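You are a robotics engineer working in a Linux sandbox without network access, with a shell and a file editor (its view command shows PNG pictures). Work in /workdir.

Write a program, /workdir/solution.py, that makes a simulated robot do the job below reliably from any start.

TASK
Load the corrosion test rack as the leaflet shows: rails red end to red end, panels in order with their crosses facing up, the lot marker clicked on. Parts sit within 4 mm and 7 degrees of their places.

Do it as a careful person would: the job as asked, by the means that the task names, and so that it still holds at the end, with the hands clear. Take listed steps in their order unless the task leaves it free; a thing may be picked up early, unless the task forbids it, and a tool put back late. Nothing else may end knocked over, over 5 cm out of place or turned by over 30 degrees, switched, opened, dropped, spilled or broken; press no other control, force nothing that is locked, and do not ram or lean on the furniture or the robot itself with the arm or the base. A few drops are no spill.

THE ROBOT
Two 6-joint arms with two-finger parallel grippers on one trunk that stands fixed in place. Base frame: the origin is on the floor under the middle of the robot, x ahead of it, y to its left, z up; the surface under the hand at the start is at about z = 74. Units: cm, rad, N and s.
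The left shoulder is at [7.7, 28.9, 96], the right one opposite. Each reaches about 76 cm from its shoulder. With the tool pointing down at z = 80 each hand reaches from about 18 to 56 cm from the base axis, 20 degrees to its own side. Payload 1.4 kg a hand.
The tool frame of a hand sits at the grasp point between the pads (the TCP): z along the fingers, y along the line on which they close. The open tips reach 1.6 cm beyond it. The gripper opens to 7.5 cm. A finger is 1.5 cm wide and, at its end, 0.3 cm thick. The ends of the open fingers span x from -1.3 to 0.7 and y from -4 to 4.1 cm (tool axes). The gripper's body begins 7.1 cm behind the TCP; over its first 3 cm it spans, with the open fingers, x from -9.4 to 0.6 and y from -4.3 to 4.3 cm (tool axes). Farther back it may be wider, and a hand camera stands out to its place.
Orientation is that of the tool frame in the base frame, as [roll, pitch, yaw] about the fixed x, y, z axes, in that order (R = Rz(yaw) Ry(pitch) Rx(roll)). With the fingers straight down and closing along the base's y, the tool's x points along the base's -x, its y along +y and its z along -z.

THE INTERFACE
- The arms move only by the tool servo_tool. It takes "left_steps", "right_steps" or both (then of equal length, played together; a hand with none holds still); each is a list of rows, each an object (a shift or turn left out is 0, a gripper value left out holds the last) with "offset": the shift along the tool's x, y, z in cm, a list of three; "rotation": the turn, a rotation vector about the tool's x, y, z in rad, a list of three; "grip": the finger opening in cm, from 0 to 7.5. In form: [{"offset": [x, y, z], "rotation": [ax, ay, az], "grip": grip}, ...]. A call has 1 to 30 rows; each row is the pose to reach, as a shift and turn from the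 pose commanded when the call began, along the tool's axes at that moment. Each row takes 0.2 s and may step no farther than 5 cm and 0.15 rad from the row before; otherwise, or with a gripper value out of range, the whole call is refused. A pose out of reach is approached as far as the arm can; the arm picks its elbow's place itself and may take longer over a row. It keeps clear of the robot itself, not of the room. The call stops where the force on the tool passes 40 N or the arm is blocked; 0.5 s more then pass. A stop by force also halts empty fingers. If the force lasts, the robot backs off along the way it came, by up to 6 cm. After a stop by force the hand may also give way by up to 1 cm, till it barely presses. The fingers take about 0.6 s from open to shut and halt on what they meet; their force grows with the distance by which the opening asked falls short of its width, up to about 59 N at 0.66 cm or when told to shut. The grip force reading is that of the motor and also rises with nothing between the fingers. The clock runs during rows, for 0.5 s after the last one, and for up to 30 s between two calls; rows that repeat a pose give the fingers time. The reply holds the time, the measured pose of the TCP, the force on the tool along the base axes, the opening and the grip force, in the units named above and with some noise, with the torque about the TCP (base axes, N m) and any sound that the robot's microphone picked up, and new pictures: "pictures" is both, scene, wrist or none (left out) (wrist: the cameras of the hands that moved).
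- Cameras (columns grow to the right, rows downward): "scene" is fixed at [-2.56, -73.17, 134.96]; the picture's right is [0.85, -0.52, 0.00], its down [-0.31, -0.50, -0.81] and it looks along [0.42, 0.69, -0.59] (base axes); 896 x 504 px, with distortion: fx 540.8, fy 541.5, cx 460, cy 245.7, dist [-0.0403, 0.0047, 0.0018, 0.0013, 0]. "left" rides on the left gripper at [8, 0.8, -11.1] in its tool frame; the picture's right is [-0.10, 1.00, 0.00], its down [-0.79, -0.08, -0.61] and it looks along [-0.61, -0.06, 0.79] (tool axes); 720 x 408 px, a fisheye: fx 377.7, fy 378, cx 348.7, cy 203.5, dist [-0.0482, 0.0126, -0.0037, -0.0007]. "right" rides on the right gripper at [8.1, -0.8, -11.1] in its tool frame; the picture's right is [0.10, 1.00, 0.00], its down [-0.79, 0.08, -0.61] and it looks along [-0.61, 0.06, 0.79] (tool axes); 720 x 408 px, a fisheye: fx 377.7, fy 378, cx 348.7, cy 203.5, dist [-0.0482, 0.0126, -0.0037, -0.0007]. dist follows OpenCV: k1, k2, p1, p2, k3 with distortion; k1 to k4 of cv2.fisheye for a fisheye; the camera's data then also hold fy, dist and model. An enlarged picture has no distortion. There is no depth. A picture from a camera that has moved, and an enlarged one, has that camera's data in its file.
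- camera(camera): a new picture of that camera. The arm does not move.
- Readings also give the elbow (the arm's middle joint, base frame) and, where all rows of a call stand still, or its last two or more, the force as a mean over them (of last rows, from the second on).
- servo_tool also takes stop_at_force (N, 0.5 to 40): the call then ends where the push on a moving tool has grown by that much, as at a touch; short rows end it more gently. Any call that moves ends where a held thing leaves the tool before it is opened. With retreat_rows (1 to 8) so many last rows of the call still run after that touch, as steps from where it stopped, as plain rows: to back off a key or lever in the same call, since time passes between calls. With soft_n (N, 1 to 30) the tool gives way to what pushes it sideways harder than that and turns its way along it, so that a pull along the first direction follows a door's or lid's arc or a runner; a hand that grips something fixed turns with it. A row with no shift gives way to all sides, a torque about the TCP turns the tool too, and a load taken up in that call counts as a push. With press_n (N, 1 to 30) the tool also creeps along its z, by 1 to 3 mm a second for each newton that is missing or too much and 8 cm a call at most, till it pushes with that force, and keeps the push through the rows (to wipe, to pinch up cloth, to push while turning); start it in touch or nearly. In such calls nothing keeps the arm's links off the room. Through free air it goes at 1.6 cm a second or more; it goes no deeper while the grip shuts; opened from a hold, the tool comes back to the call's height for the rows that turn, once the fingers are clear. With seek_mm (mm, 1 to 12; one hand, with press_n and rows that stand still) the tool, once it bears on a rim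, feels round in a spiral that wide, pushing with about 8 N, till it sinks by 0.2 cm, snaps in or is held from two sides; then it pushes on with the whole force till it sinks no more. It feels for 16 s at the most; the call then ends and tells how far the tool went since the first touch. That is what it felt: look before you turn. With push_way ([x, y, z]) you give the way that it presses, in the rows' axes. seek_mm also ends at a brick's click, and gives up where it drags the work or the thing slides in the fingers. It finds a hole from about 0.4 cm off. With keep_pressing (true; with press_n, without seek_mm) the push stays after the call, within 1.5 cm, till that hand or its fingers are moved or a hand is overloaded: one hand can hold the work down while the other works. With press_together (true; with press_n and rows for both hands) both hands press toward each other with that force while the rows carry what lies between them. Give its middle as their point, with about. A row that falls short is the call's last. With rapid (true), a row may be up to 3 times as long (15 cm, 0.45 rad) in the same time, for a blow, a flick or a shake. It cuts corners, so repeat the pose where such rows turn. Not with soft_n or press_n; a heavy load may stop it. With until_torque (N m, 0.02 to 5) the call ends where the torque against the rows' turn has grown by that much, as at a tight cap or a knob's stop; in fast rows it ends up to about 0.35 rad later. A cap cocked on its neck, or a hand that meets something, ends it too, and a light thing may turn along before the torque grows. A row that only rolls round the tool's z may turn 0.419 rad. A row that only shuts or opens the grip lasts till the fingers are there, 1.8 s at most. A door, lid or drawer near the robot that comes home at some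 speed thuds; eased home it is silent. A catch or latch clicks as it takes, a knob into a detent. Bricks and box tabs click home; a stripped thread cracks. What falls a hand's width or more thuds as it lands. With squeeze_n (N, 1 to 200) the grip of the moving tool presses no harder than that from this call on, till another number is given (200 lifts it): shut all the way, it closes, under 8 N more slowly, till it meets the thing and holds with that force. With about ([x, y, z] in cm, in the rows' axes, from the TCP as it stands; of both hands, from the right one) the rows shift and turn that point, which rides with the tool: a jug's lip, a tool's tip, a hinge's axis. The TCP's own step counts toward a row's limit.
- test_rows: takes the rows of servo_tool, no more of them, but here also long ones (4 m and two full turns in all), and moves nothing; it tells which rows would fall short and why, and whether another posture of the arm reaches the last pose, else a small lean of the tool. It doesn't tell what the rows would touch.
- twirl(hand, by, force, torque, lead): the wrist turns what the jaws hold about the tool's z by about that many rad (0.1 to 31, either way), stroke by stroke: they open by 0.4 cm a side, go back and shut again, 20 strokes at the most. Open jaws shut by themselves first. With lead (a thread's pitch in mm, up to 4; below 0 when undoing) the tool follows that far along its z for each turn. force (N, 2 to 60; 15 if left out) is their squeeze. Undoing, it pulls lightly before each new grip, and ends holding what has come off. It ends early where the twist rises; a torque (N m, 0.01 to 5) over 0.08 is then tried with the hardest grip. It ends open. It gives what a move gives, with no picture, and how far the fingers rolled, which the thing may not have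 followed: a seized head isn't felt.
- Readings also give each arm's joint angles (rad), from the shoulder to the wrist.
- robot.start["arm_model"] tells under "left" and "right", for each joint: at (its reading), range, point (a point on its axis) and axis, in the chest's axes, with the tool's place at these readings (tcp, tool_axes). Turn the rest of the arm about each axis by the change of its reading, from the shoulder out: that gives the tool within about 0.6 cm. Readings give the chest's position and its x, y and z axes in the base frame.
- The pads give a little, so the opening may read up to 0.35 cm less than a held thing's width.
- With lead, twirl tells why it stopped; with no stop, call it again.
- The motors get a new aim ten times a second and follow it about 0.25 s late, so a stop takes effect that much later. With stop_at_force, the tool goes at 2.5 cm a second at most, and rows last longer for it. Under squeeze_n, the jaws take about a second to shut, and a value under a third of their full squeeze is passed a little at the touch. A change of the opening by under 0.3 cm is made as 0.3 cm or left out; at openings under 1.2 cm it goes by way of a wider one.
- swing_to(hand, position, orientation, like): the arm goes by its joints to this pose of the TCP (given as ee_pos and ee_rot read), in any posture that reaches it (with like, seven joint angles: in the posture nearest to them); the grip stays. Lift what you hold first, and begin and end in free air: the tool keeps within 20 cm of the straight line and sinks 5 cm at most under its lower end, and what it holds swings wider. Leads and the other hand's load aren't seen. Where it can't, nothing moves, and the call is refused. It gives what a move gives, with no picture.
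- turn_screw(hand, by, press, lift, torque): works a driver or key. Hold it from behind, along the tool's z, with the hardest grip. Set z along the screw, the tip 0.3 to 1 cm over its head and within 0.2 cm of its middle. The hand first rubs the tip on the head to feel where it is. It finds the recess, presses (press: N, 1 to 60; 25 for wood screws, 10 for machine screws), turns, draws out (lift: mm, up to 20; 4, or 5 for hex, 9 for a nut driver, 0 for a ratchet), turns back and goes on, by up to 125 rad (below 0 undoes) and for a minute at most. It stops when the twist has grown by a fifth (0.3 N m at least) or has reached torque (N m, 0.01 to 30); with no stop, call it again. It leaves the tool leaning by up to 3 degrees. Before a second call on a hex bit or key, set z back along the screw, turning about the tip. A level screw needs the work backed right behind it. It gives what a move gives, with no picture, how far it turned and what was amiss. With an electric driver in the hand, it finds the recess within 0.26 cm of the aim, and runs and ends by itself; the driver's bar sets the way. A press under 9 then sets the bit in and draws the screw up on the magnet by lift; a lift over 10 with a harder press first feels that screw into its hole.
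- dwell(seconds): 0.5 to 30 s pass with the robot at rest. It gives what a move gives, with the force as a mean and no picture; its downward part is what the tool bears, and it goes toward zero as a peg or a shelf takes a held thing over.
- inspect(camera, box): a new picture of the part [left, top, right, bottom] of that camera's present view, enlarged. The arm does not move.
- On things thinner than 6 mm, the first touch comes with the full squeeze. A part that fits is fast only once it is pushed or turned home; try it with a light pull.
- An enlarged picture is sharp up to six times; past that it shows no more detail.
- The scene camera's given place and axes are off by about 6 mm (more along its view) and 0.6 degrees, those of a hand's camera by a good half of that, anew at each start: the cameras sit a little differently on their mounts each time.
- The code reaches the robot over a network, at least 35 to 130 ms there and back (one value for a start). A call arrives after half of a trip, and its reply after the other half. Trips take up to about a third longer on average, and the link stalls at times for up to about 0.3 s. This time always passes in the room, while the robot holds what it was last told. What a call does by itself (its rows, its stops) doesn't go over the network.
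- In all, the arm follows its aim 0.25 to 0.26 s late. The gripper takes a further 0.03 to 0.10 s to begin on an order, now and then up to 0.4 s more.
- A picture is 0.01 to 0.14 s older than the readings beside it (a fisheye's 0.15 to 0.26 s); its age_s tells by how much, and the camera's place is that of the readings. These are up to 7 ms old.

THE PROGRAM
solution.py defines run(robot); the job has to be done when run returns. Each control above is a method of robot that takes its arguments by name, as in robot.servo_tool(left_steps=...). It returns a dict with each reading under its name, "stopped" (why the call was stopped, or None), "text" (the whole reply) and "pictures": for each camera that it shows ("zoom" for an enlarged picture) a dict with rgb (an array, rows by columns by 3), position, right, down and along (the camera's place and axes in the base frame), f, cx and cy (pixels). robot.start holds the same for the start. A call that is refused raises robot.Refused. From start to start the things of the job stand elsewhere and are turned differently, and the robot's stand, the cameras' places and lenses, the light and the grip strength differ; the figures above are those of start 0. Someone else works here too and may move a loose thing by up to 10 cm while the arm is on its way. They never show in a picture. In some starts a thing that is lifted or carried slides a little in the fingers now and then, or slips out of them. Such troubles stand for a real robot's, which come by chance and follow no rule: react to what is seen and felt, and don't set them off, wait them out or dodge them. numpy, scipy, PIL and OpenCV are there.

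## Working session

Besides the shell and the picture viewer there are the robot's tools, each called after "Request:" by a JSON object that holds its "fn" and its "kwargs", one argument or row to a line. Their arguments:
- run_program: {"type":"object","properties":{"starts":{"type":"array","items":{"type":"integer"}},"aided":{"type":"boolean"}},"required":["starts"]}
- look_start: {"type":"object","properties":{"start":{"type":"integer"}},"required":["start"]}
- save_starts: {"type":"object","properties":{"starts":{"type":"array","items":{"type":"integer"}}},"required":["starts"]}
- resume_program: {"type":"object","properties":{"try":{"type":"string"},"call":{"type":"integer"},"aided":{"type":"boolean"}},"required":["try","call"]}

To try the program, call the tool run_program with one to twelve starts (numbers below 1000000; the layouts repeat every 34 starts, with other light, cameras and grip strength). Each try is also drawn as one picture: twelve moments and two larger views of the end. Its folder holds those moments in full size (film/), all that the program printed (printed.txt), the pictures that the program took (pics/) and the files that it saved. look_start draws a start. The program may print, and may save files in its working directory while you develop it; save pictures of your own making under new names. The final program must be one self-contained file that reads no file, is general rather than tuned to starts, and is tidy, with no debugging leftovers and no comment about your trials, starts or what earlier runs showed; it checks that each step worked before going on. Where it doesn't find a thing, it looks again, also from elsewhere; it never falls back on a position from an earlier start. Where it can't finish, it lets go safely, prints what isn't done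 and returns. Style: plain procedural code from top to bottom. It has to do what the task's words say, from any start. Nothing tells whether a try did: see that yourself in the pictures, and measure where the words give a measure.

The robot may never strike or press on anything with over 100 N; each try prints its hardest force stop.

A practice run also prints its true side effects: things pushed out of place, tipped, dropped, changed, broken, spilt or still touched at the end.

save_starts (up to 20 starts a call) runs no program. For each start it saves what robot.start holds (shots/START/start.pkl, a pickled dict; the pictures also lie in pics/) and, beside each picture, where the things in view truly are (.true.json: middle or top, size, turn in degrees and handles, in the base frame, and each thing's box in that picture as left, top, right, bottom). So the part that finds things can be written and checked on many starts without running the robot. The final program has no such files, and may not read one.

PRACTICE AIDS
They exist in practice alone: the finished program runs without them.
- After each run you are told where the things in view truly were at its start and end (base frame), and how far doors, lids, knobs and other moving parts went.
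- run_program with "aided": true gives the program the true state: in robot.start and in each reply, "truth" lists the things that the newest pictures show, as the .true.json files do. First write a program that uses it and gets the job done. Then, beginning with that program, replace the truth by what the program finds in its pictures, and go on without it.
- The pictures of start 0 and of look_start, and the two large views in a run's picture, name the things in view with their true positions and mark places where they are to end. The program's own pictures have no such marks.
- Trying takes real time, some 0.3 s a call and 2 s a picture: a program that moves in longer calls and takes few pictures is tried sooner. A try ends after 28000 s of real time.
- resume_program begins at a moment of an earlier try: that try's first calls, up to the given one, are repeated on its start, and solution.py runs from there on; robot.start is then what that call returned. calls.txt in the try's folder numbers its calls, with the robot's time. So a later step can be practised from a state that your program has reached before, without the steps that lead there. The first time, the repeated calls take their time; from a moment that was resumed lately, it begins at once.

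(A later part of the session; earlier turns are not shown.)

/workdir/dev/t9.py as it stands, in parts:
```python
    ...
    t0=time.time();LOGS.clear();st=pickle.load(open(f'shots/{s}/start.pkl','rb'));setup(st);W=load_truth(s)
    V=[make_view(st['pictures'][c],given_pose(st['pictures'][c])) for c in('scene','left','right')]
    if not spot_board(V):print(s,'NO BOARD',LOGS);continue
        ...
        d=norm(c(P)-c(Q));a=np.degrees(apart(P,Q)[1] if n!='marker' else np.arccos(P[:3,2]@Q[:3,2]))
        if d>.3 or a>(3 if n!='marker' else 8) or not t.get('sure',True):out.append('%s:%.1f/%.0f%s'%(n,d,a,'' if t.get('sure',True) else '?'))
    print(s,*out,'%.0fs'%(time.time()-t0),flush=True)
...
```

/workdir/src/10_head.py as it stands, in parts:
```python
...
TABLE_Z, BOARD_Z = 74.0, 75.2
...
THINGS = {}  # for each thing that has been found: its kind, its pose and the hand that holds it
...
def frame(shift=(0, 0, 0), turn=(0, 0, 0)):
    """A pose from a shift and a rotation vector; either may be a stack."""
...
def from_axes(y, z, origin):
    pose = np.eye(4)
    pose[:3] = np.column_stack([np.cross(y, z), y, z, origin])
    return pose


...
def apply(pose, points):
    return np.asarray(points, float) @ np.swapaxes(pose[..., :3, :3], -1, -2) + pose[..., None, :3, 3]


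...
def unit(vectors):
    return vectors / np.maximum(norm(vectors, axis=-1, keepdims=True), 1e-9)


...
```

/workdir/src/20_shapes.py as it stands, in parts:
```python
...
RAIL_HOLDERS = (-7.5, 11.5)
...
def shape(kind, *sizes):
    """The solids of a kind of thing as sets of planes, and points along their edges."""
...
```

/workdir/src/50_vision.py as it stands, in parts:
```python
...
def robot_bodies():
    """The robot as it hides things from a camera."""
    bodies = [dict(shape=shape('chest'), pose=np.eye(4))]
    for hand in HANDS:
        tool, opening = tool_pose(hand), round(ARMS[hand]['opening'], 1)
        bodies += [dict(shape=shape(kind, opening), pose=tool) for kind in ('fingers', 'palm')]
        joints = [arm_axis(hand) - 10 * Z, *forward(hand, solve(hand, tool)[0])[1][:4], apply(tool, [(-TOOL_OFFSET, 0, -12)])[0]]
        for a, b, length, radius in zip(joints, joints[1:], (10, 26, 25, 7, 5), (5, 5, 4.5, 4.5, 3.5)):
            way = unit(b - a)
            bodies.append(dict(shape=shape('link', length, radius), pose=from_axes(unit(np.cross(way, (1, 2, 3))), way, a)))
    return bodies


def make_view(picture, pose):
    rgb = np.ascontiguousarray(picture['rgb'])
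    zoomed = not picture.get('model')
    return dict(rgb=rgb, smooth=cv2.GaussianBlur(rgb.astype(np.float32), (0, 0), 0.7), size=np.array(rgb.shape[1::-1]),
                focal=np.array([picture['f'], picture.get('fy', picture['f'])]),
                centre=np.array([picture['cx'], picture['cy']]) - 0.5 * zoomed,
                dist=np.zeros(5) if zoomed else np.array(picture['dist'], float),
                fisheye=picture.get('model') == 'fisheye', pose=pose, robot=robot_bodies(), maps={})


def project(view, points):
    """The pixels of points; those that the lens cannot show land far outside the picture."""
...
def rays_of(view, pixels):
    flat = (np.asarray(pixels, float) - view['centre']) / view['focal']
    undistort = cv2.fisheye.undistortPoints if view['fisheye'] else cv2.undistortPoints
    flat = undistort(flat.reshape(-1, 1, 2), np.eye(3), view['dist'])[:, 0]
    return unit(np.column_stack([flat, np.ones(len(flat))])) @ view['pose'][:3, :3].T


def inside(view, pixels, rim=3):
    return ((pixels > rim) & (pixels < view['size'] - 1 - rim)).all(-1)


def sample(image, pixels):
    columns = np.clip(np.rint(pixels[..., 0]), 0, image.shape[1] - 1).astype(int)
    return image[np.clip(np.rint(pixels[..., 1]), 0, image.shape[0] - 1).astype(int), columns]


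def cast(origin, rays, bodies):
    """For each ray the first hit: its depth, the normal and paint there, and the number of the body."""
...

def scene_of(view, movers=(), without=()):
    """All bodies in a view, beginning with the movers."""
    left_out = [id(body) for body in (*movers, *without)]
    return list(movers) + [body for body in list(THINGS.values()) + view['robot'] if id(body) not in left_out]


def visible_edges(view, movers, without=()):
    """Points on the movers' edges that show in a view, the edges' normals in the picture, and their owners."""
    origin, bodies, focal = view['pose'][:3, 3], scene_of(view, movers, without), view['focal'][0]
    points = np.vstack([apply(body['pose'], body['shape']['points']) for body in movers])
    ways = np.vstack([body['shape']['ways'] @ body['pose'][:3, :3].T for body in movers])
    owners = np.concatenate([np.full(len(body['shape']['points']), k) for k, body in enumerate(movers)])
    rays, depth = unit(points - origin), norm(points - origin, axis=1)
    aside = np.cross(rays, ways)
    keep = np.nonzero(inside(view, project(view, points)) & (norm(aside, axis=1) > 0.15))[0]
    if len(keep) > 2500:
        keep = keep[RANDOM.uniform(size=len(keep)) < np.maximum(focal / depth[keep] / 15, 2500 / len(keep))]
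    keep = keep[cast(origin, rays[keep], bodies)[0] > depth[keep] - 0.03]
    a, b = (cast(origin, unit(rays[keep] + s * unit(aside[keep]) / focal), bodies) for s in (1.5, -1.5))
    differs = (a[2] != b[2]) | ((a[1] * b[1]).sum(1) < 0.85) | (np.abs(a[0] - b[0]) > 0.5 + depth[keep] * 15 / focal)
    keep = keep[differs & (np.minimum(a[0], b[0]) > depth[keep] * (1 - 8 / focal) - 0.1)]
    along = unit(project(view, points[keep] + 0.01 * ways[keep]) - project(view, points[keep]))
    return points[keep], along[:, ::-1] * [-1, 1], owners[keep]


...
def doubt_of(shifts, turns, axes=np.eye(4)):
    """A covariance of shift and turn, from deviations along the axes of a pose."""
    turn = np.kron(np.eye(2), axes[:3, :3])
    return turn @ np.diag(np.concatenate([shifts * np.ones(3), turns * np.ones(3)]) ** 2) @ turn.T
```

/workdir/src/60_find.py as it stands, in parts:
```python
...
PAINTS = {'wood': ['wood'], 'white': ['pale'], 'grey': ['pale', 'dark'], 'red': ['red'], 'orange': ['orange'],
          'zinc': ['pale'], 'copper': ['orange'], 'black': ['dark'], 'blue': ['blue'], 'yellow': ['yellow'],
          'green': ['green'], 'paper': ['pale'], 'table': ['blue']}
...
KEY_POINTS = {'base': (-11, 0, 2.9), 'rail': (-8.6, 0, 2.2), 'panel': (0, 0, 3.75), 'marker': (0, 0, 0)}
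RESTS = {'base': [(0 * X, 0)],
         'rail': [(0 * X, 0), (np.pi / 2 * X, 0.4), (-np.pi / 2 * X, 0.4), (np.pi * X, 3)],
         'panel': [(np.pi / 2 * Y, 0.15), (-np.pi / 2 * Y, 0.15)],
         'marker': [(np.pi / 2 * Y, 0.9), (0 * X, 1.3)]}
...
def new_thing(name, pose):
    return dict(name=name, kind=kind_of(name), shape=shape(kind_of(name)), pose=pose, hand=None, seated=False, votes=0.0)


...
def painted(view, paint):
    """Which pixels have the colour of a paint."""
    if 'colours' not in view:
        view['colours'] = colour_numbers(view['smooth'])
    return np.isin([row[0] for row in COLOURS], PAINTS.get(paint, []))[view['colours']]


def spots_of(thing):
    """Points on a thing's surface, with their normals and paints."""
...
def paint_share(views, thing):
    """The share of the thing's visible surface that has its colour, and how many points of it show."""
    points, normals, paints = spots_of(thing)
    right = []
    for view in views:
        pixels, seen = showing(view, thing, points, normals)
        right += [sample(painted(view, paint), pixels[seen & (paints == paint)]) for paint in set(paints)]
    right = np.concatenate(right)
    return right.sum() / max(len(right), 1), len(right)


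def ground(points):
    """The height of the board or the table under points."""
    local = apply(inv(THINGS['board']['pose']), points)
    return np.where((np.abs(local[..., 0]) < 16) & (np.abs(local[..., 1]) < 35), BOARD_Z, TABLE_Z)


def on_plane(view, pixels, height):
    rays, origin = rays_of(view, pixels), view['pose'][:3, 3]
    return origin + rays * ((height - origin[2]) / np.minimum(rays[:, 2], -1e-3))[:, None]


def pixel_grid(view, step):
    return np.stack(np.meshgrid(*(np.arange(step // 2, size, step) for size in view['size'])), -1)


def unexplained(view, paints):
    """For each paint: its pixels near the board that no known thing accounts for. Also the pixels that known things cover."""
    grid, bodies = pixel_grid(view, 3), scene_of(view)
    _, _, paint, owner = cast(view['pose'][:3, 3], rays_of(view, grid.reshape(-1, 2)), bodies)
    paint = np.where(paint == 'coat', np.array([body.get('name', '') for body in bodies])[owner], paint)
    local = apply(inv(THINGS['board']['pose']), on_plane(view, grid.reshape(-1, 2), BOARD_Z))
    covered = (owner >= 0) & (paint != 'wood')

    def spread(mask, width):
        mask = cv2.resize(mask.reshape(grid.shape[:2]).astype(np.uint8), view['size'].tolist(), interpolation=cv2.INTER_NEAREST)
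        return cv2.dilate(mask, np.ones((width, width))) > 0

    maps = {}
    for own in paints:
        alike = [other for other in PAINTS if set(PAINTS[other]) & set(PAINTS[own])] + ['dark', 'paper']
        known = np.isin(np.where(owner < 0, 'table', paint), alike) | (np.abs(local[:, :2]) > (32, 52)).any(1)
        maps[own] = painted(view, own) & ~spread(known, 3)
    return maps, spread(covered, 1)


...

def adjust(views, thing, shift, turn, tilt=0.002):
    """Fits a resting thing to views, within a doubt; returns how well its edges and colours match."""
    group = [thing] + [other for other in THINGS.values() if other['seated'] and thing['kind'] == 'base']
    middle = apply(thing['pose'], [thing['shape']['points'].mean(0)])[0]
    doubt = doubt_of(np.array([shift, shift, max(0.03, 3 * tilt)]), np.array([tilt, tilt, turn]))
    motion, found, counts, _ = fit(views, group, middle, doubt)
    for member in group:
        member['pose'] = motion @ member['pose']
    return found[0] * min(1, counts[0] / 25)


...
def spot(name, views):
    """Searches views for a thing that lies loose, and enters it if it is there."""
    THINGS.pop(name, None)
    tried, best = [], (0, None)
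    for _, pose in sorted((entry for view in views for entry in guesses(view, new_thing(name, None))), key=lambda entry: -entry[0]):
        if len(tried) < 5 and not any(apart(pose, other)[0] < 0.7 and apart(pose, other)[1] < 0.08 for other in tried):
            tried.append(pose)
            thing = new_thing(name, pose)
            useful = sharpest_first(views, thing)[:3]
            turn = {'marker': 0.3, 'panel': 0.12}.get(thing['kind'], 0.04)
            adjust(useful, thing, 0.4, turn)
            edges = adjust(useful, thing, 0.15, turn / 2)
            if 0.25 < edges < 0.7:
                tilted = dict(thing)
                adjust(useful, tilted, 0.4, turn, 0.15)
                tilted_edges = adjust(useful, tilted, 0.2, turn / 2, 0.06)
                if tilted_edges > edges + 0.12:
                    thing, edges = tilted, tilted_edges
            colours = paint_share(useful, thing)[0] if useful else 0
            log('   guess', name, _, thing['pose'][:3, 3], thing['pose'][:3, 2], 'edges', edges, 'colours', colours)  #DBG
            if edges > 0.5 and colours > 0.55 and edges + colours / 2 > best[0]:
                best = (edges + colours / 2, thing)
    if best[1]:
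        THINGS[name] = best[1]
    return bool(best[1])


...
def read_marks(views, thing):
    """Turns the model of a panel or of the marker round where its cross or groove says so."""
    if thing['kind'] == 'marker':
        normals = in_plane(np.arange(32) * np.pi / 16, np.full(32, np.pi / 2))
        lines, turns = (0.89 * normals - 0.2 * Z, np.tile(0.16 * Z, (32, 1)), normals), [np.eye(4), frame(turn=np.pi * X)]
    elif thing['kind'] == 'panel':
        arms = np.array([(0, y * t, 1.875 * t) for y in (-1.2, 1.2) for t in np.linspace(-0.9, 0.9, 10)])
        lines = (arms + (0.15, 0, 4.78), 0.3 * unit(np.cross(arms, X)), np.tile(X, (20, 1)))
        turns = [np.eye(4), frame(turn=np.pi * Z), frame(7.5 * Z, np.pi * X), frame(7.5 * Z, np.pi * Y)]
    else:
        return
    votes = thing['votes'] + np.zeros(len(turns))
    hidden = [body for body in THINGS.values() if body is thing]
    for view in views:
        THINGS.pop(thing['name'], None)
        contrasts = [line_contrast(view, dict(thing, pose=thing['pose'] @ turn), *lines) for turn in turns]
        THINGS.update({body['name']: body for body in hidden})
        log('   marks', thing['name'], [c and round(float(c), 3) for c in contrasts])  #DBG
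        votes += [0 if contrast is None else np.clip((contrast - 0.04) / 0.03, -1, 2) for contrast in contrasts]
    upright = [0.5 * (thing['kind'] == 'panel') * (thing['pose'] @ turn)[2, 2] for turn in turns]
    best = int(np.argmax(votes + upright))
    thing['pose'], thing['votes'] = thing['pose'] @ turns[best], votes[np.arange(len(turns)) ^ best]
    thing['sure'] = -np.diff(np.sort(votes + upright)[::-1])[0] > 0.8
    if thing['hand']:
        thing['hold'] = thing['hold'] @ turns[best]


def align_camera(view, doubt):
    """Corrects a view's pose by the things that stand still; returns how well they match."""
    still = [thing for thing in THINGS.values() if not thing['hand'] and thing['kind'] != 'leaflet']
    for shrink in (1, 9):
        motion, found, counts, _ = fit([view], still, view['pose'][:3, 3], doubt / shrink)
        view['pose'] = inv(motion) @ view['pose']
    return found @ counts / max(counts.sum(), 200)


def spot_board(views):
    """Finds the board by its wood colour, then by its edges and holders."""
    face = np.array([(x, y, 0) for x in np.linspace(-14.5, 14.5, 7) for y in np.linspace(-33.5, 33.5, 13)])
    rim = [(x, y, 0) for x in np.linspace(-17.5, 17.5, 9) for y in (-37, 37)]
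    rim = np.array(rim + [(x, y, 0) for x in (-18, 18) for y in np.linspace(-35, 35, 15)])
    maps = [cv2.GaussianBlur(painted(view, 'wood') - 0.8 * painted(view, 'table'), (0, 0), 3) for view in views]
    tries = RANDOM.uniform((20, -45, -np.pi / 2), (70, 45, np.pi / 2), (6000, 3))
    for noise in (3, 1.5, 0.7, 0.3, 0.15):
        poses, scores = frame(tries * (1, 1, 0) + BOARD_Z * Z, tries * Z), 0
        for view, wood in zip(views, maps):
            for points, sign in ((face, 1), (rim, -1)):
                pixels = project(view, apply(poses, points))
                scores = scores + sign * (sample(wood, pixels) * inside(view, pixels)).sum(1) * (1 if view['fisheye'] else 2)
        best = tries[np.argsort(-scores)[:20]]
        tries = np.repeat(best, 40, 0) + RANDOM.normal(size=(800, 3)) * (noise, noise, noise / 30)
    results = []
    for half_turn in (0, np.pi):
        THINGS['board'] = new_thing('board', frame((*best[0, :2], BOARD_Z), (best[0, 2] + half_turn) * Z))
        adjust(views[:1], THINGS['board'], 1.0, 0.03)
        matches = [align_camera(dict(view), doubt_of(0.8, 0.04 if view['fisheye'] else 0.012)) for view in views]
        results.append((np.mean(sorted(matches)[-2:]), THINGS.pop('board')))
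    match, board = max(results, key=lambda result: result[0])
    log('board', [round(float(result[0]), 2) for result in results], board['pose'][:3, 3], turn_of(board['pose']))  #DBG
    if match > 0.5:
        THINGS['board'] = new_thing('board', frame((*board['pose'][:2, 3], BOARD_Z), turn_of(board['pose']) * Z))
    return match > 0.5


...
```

View /workdir/my/m.png

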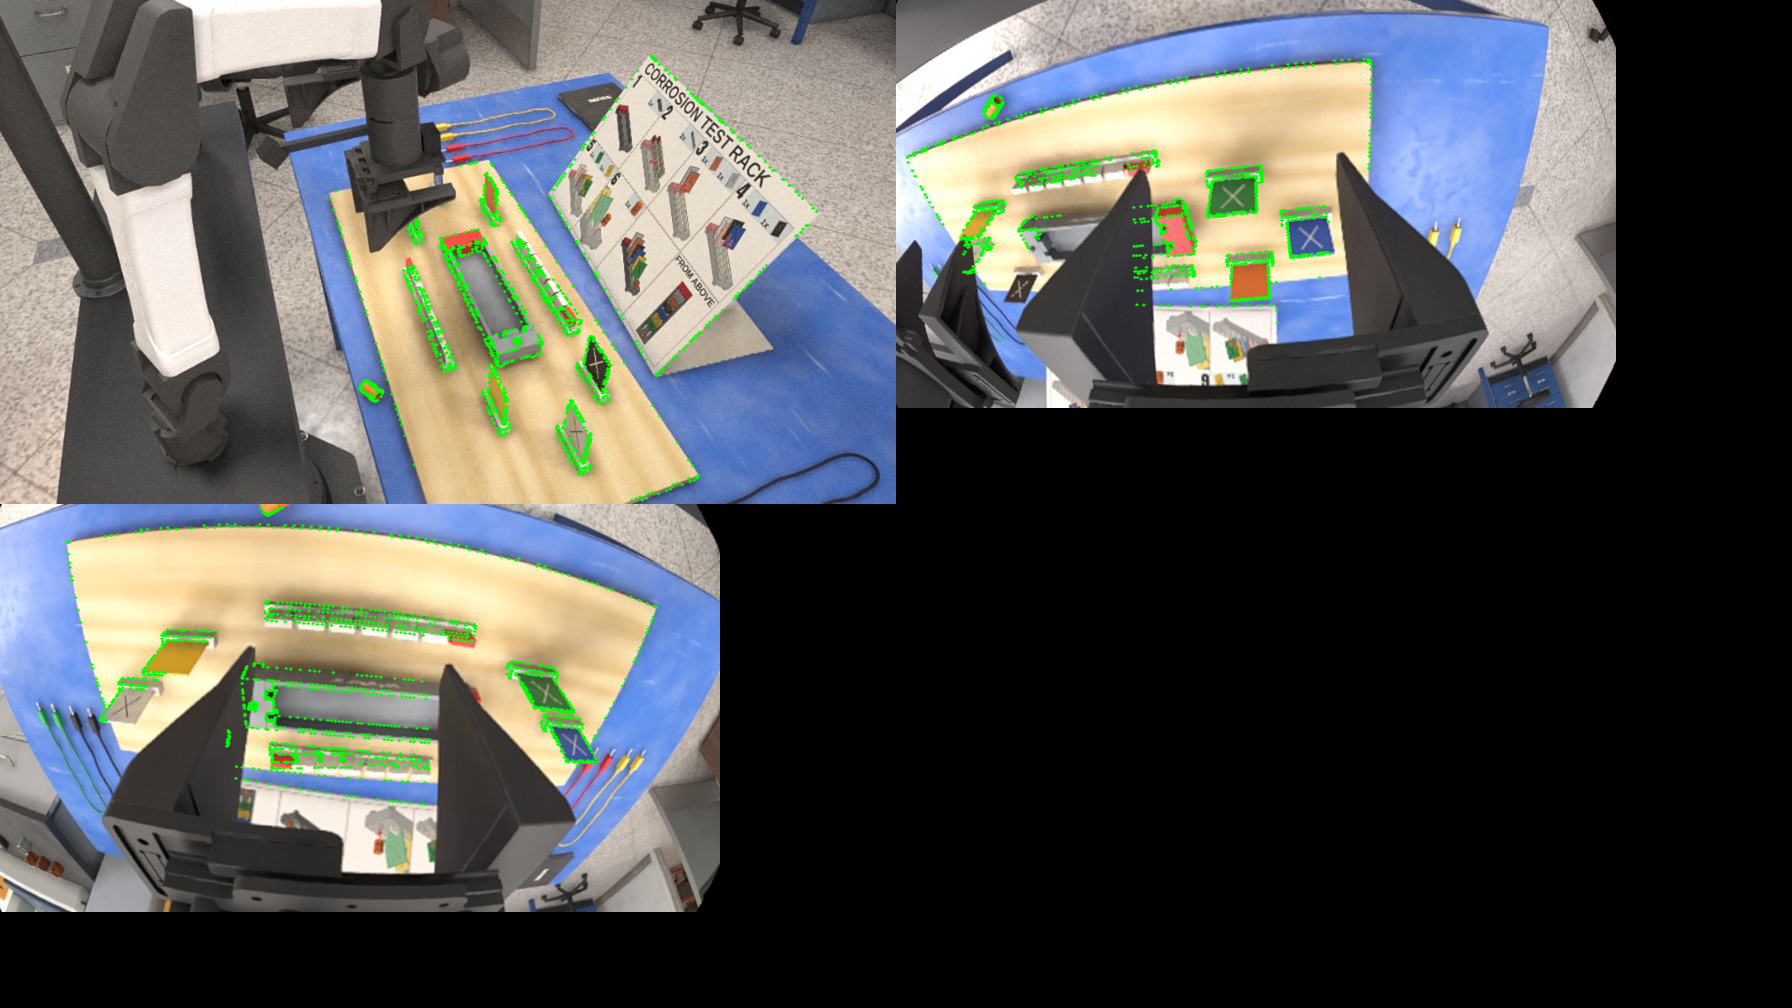

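```bash
cd /workdir; python3 - <<'E'
s=open('src/60_find.py').read()
a=s.index('def unexplained(');b=s.index('def adjust(')
s=s[:a]+'''def evidence(view, paints):
    """How far off the known things are in each pixel, and for each paint how strongly a pixel speaks for
    a new thing: fully where it has that colour unaccounted for, by half where something known has it too."""
    grid, bodies = pixel_grid(view, 3), scene_of(view)
    depth, _, paint, owner = cast(view['pose'][:3, 3], rays_of(view, grid.reshape(-1, 2)), bodies)
    paint = np.where(paint == 'coat', np.array([body.get('name', '') for body in bodies])[owner], paint)
    local = apply(inv(THINGS['board']['pose']), on_plane(view, grid.reshape(-1, 2), BOARD_Z))
    paint = np.where(owner < 0, np.where((np.abs(local[:, :2]) > (32, 52)).any(1), 'paper', 'table'), paint)

    def enlarged(values):
        return cv2.resize(values.reshape(grid.shape[:2]).astype(np.float32), view['size'].tolist(), interpolation=cv2.INTER_NEAREST)

    maps = {'depth': enlarged(depth)}
    for own in paints:
        alike = [other for other in PAINTS if set(PAINTS[other]) & set(PAINTS[own])] + ['dark', 'paper']
        maps[own] = painted(view, own) * (1 - 0.5 * cv2.dilate(enlarged(np.isin(paint, alike)), np.ones((3, 3))))
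    return maps


def colour_scores(views, evidences, thing, poses):
    """How well each pose of a thing accounts for the colours in the views, for the worst of its paints."""
    points, normals, paints = spots_of(thing)
    places, normals = apply(poses, points), normals @ np.swapaxes(poses[:, :3, :3], 1, 2)
    credit, weight = ({paint: 0 for paint in set(paints)} for _ in range(2))
    for view, maps in zip(views, evidences):
        pixels, rays = project(view, places), places - view['pose'][:3, 3]
        seen = inside(view, pixels) & ((normals * unit(rays)).sum(-1) < -0.1) & (sample(maps['depth'], pixels) > norm(rays, axis=-1) - 1)
        for paint in credit:
            own = paints == paint
            credit[paint] += (seen[:, own] * sample(maps[paint], pixels[:, own])).mean(1)
            weight[paint] += seen[:, own].mean(1)
    return np.prod([(credit[paint] + 0.02) / (weight[paint] + 0.08) for paint in credit], 0) ** (1 / len(credit))


def guesses(views, thing):
    """Resting poses of a thing that would account for colours that nothing else does, the best first."""
    paints = spots_of(thing)[2]
    key_paint, key = 'red' if 'red' in paints else paints[0], KEY_POINTS[thing['kind']]
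    evidences, found = [evidence(view, set(paints)) for view in views], []
    offsets = np.array([(0, 0, 0)] + [(r * np.cos(a), r * np.sin(a), 0) for r in (0.4, 1.0) for a in np.arange(5) * 1.257 + r])
    for view, maps in zip(views, evidences):
        blobs = cv2.morphologyEx((maps[key_paint] > 0.9).astype(np.uint8), cv2.MORPH_OPEN, np.ones((3, 3)))
        _, _, stats, middles = cv2.connectedComponentsWithStats(blobs)
        for blob in np.argsort(-stats[1:, 4])[:5] + 1:
            for turn, height in RESTS[thing['kind']]:
                poses = frame(turn=np.radians(np.arange(0, 360, 3))[:, None] * Z) @ frame(height * Z, turn)
                keys = apply(poses, [key])[:, 0]
                for floor in (BOARD_Z, TABLE_Z):
                    anchor = on_plane(view, middles[[blob]], floor + keys[0, 2])[0]
                    tries = (frame(anchor - keys + offsets[:, None]) @ poses).reshape(-1, 4, 4)
                    tries = tries[ground(apply(tries, [thing['shape']['points'].mean(0)]))[:, 0] == floor]
                    if len(tries):
                        tries = tries[np.argsort(-colour_scores([view], [maps], thing, tries))[:60]]
                        found.append(tries[colour_scores(views, evidences, thing, tries).argmax()])
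    if thing['kind'] == 'rail':
        found += [THINGS['board']['pose'] @ frame(x * X, turn * Z) for x in RAIL_HOLDERS for turn in (np.pi / 2, -np.pi / 2)]
    scores = colour_scores(views, evidences, thing, np.array(found)) if found else []
    return [(scores[k], found[k]) for k in np.argsort(scores)[::-1] if scores[k] > 0.4]


'''+s[b:]
s=s.replace("sorted((entry for view in views for entry in guesses(view, new_thing(name, None))), key=lambda entry: -entry[0])","guesses(views, new_thing(name, None))")
s=s.replace("""        if len(tried) < 5 and not any(""","""        if len(tried) < (3 if best[1] else 6) and not any(""")
s=s.replace("""            colours = paint_share(useful, thing)[0] if useful else 0
""","""            colours, count = paint_share(useful, thing) if useful else (0, 0)
            colours *= min(1, count / 40)
""")
s=s.replace("if 0.25 < edges < 0.7:","if 0.25 < edges < 0.58 and not best[1]:")
s=s.replace("""        view['pose'] = inv(motion) @ view['pose']
""","""        for body in [view] + [body for body in view['robot'] if body.get('hand') == view['camera']]:
            body['pose'] = inv(motion) @ body['pose']
""")
s=s.replace("align_camera(dict(view), doubt_of(0.8, 0.04 if view['fisheye'] else 0.012)) for view in views]","align_camera(dict(view, camera=None), doubt_of(0.8, 0.04 if view['fisheye'] else 0.012)) for view in views]")
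s=s.replace("body.get('hand') == view['camera']","body['camera'] == view['camera']")
s=s.replace("""    hidden = [body for body in THINGS.values() if body is thing]
    for view in views:
        THINGS.pop(thing['name'], None)
""","""    for view in views:
""").replace("""        THINGS.update({body['name']: body for body in hidden})
""","")
open('src/60_find.py','w').write(s)
s=open('src/50_vision.py').read()
s=s.replace("bodies = [dict(shape=shape('chest'), pose=np.eye(4))]","bodies = [dict(name='robot', shape=shape('chest'), pose=np.eye(4), camera='')]")
s=s.replace("dict(shape=shape(kind, opening), pose=tool)","dict(name='robot', shape=shape(kind, opening), pose=tool, camera=hand)")
s=s.replace("""            bodies.append(dict(shape=shape('link', length, radius), pose=from_axes(unit(np.cross(way, (1, 2, 3))), way, a)))""","""            pose = from_axes(unit(np.cross(way, (1, 2, 3))), way, a)
            bodies.append(dict(name='robot', shape=shape('link', length, radius), pose=pose, camera=hand))""")
s=s.replace("def make_view(picture, pose):","def make_view(camera, picture, pose):").replace("return dict(rgb=rgb,","return dict(camera=camera, rgb=rgb,")
s=s.replace('''def scene_of(view, movers=(), without=()):
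    """All bodies in a view, beginning with the movers."""
    left_out = [id(body) for body in (*movers, *without)]
    return list(movers) + [body for body in list(THINGS.values()) + view['robot'] if id(body) not in left_out]''','''def scene_of(view, movers=()):
    """All bodies in a view, beginning with the movers."""
    names = [body['name'] for body in movers]
    return list(movers) + [body for body in list(THINGS.values()) + view['robot'] if body['name'] not in names]''')
s=s.replace(", without=()","").replace(", without)",")")
open('src/50_vision.py','w').write(s)
s=open('src/60_find.py').read().replace("body.get('name', '')","body['name']");open('src/60_find.py','w').write(s)
s=open('dev/t9.py').read().replace("make_view(st","make_view(c,st").replace("a>(3 if n!='marker' else 8) or not t.get('sure',True)","(a>3 and n!='marker' and t.get('sure',True))");open('dev/t9.py','w').write(s)
E
export OMP_NUM_THREADS=1 OPENBLAS_NUM_THREADS=1; python3 dev/t9.py q $(seq 0 16) > my/a.txt 2>&1 & python3 dev/t9.py q $(seq 17 33) > my/b.txt 2>&1; wait; cat my/a.txt my/b.txt | sed 's/\[[0-9., ]*b[0-9.]* //; s/leaf[0-9./]* //' | paste - - 
```

```text
0 v3 15s	1 v3 marker:0.3/81? 18s
2 v3 14s	3 v3 second rail:0.3/3 15s
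4 v3 15s	5 v3 17s
6 v3 15s	7 v3 15s
8 v3 17s	9 v3 16s
10 v3 26s	11 v3 23s
12 v3 marker:1.6/73? 17s	13 v2 black:0.0/180 MISSING-marker 13s
14 v3 12s	15 v3 13s
16 v3 14s	17 v3 MISSING-zinc MISSING-black 17s
18 v2 14s	19 v3 14s
20 v3 17s	21 v3 15s
22 v3 MISSING-marker 14s	23 v3 17s
24 v2 11s	25 v3 15s
26 v3 19s	27 v3 16s
28 v3 13s	29 v3 16s
30 v3 13s	31 v3 17s
32 v3 13s	33 v3 17s
```

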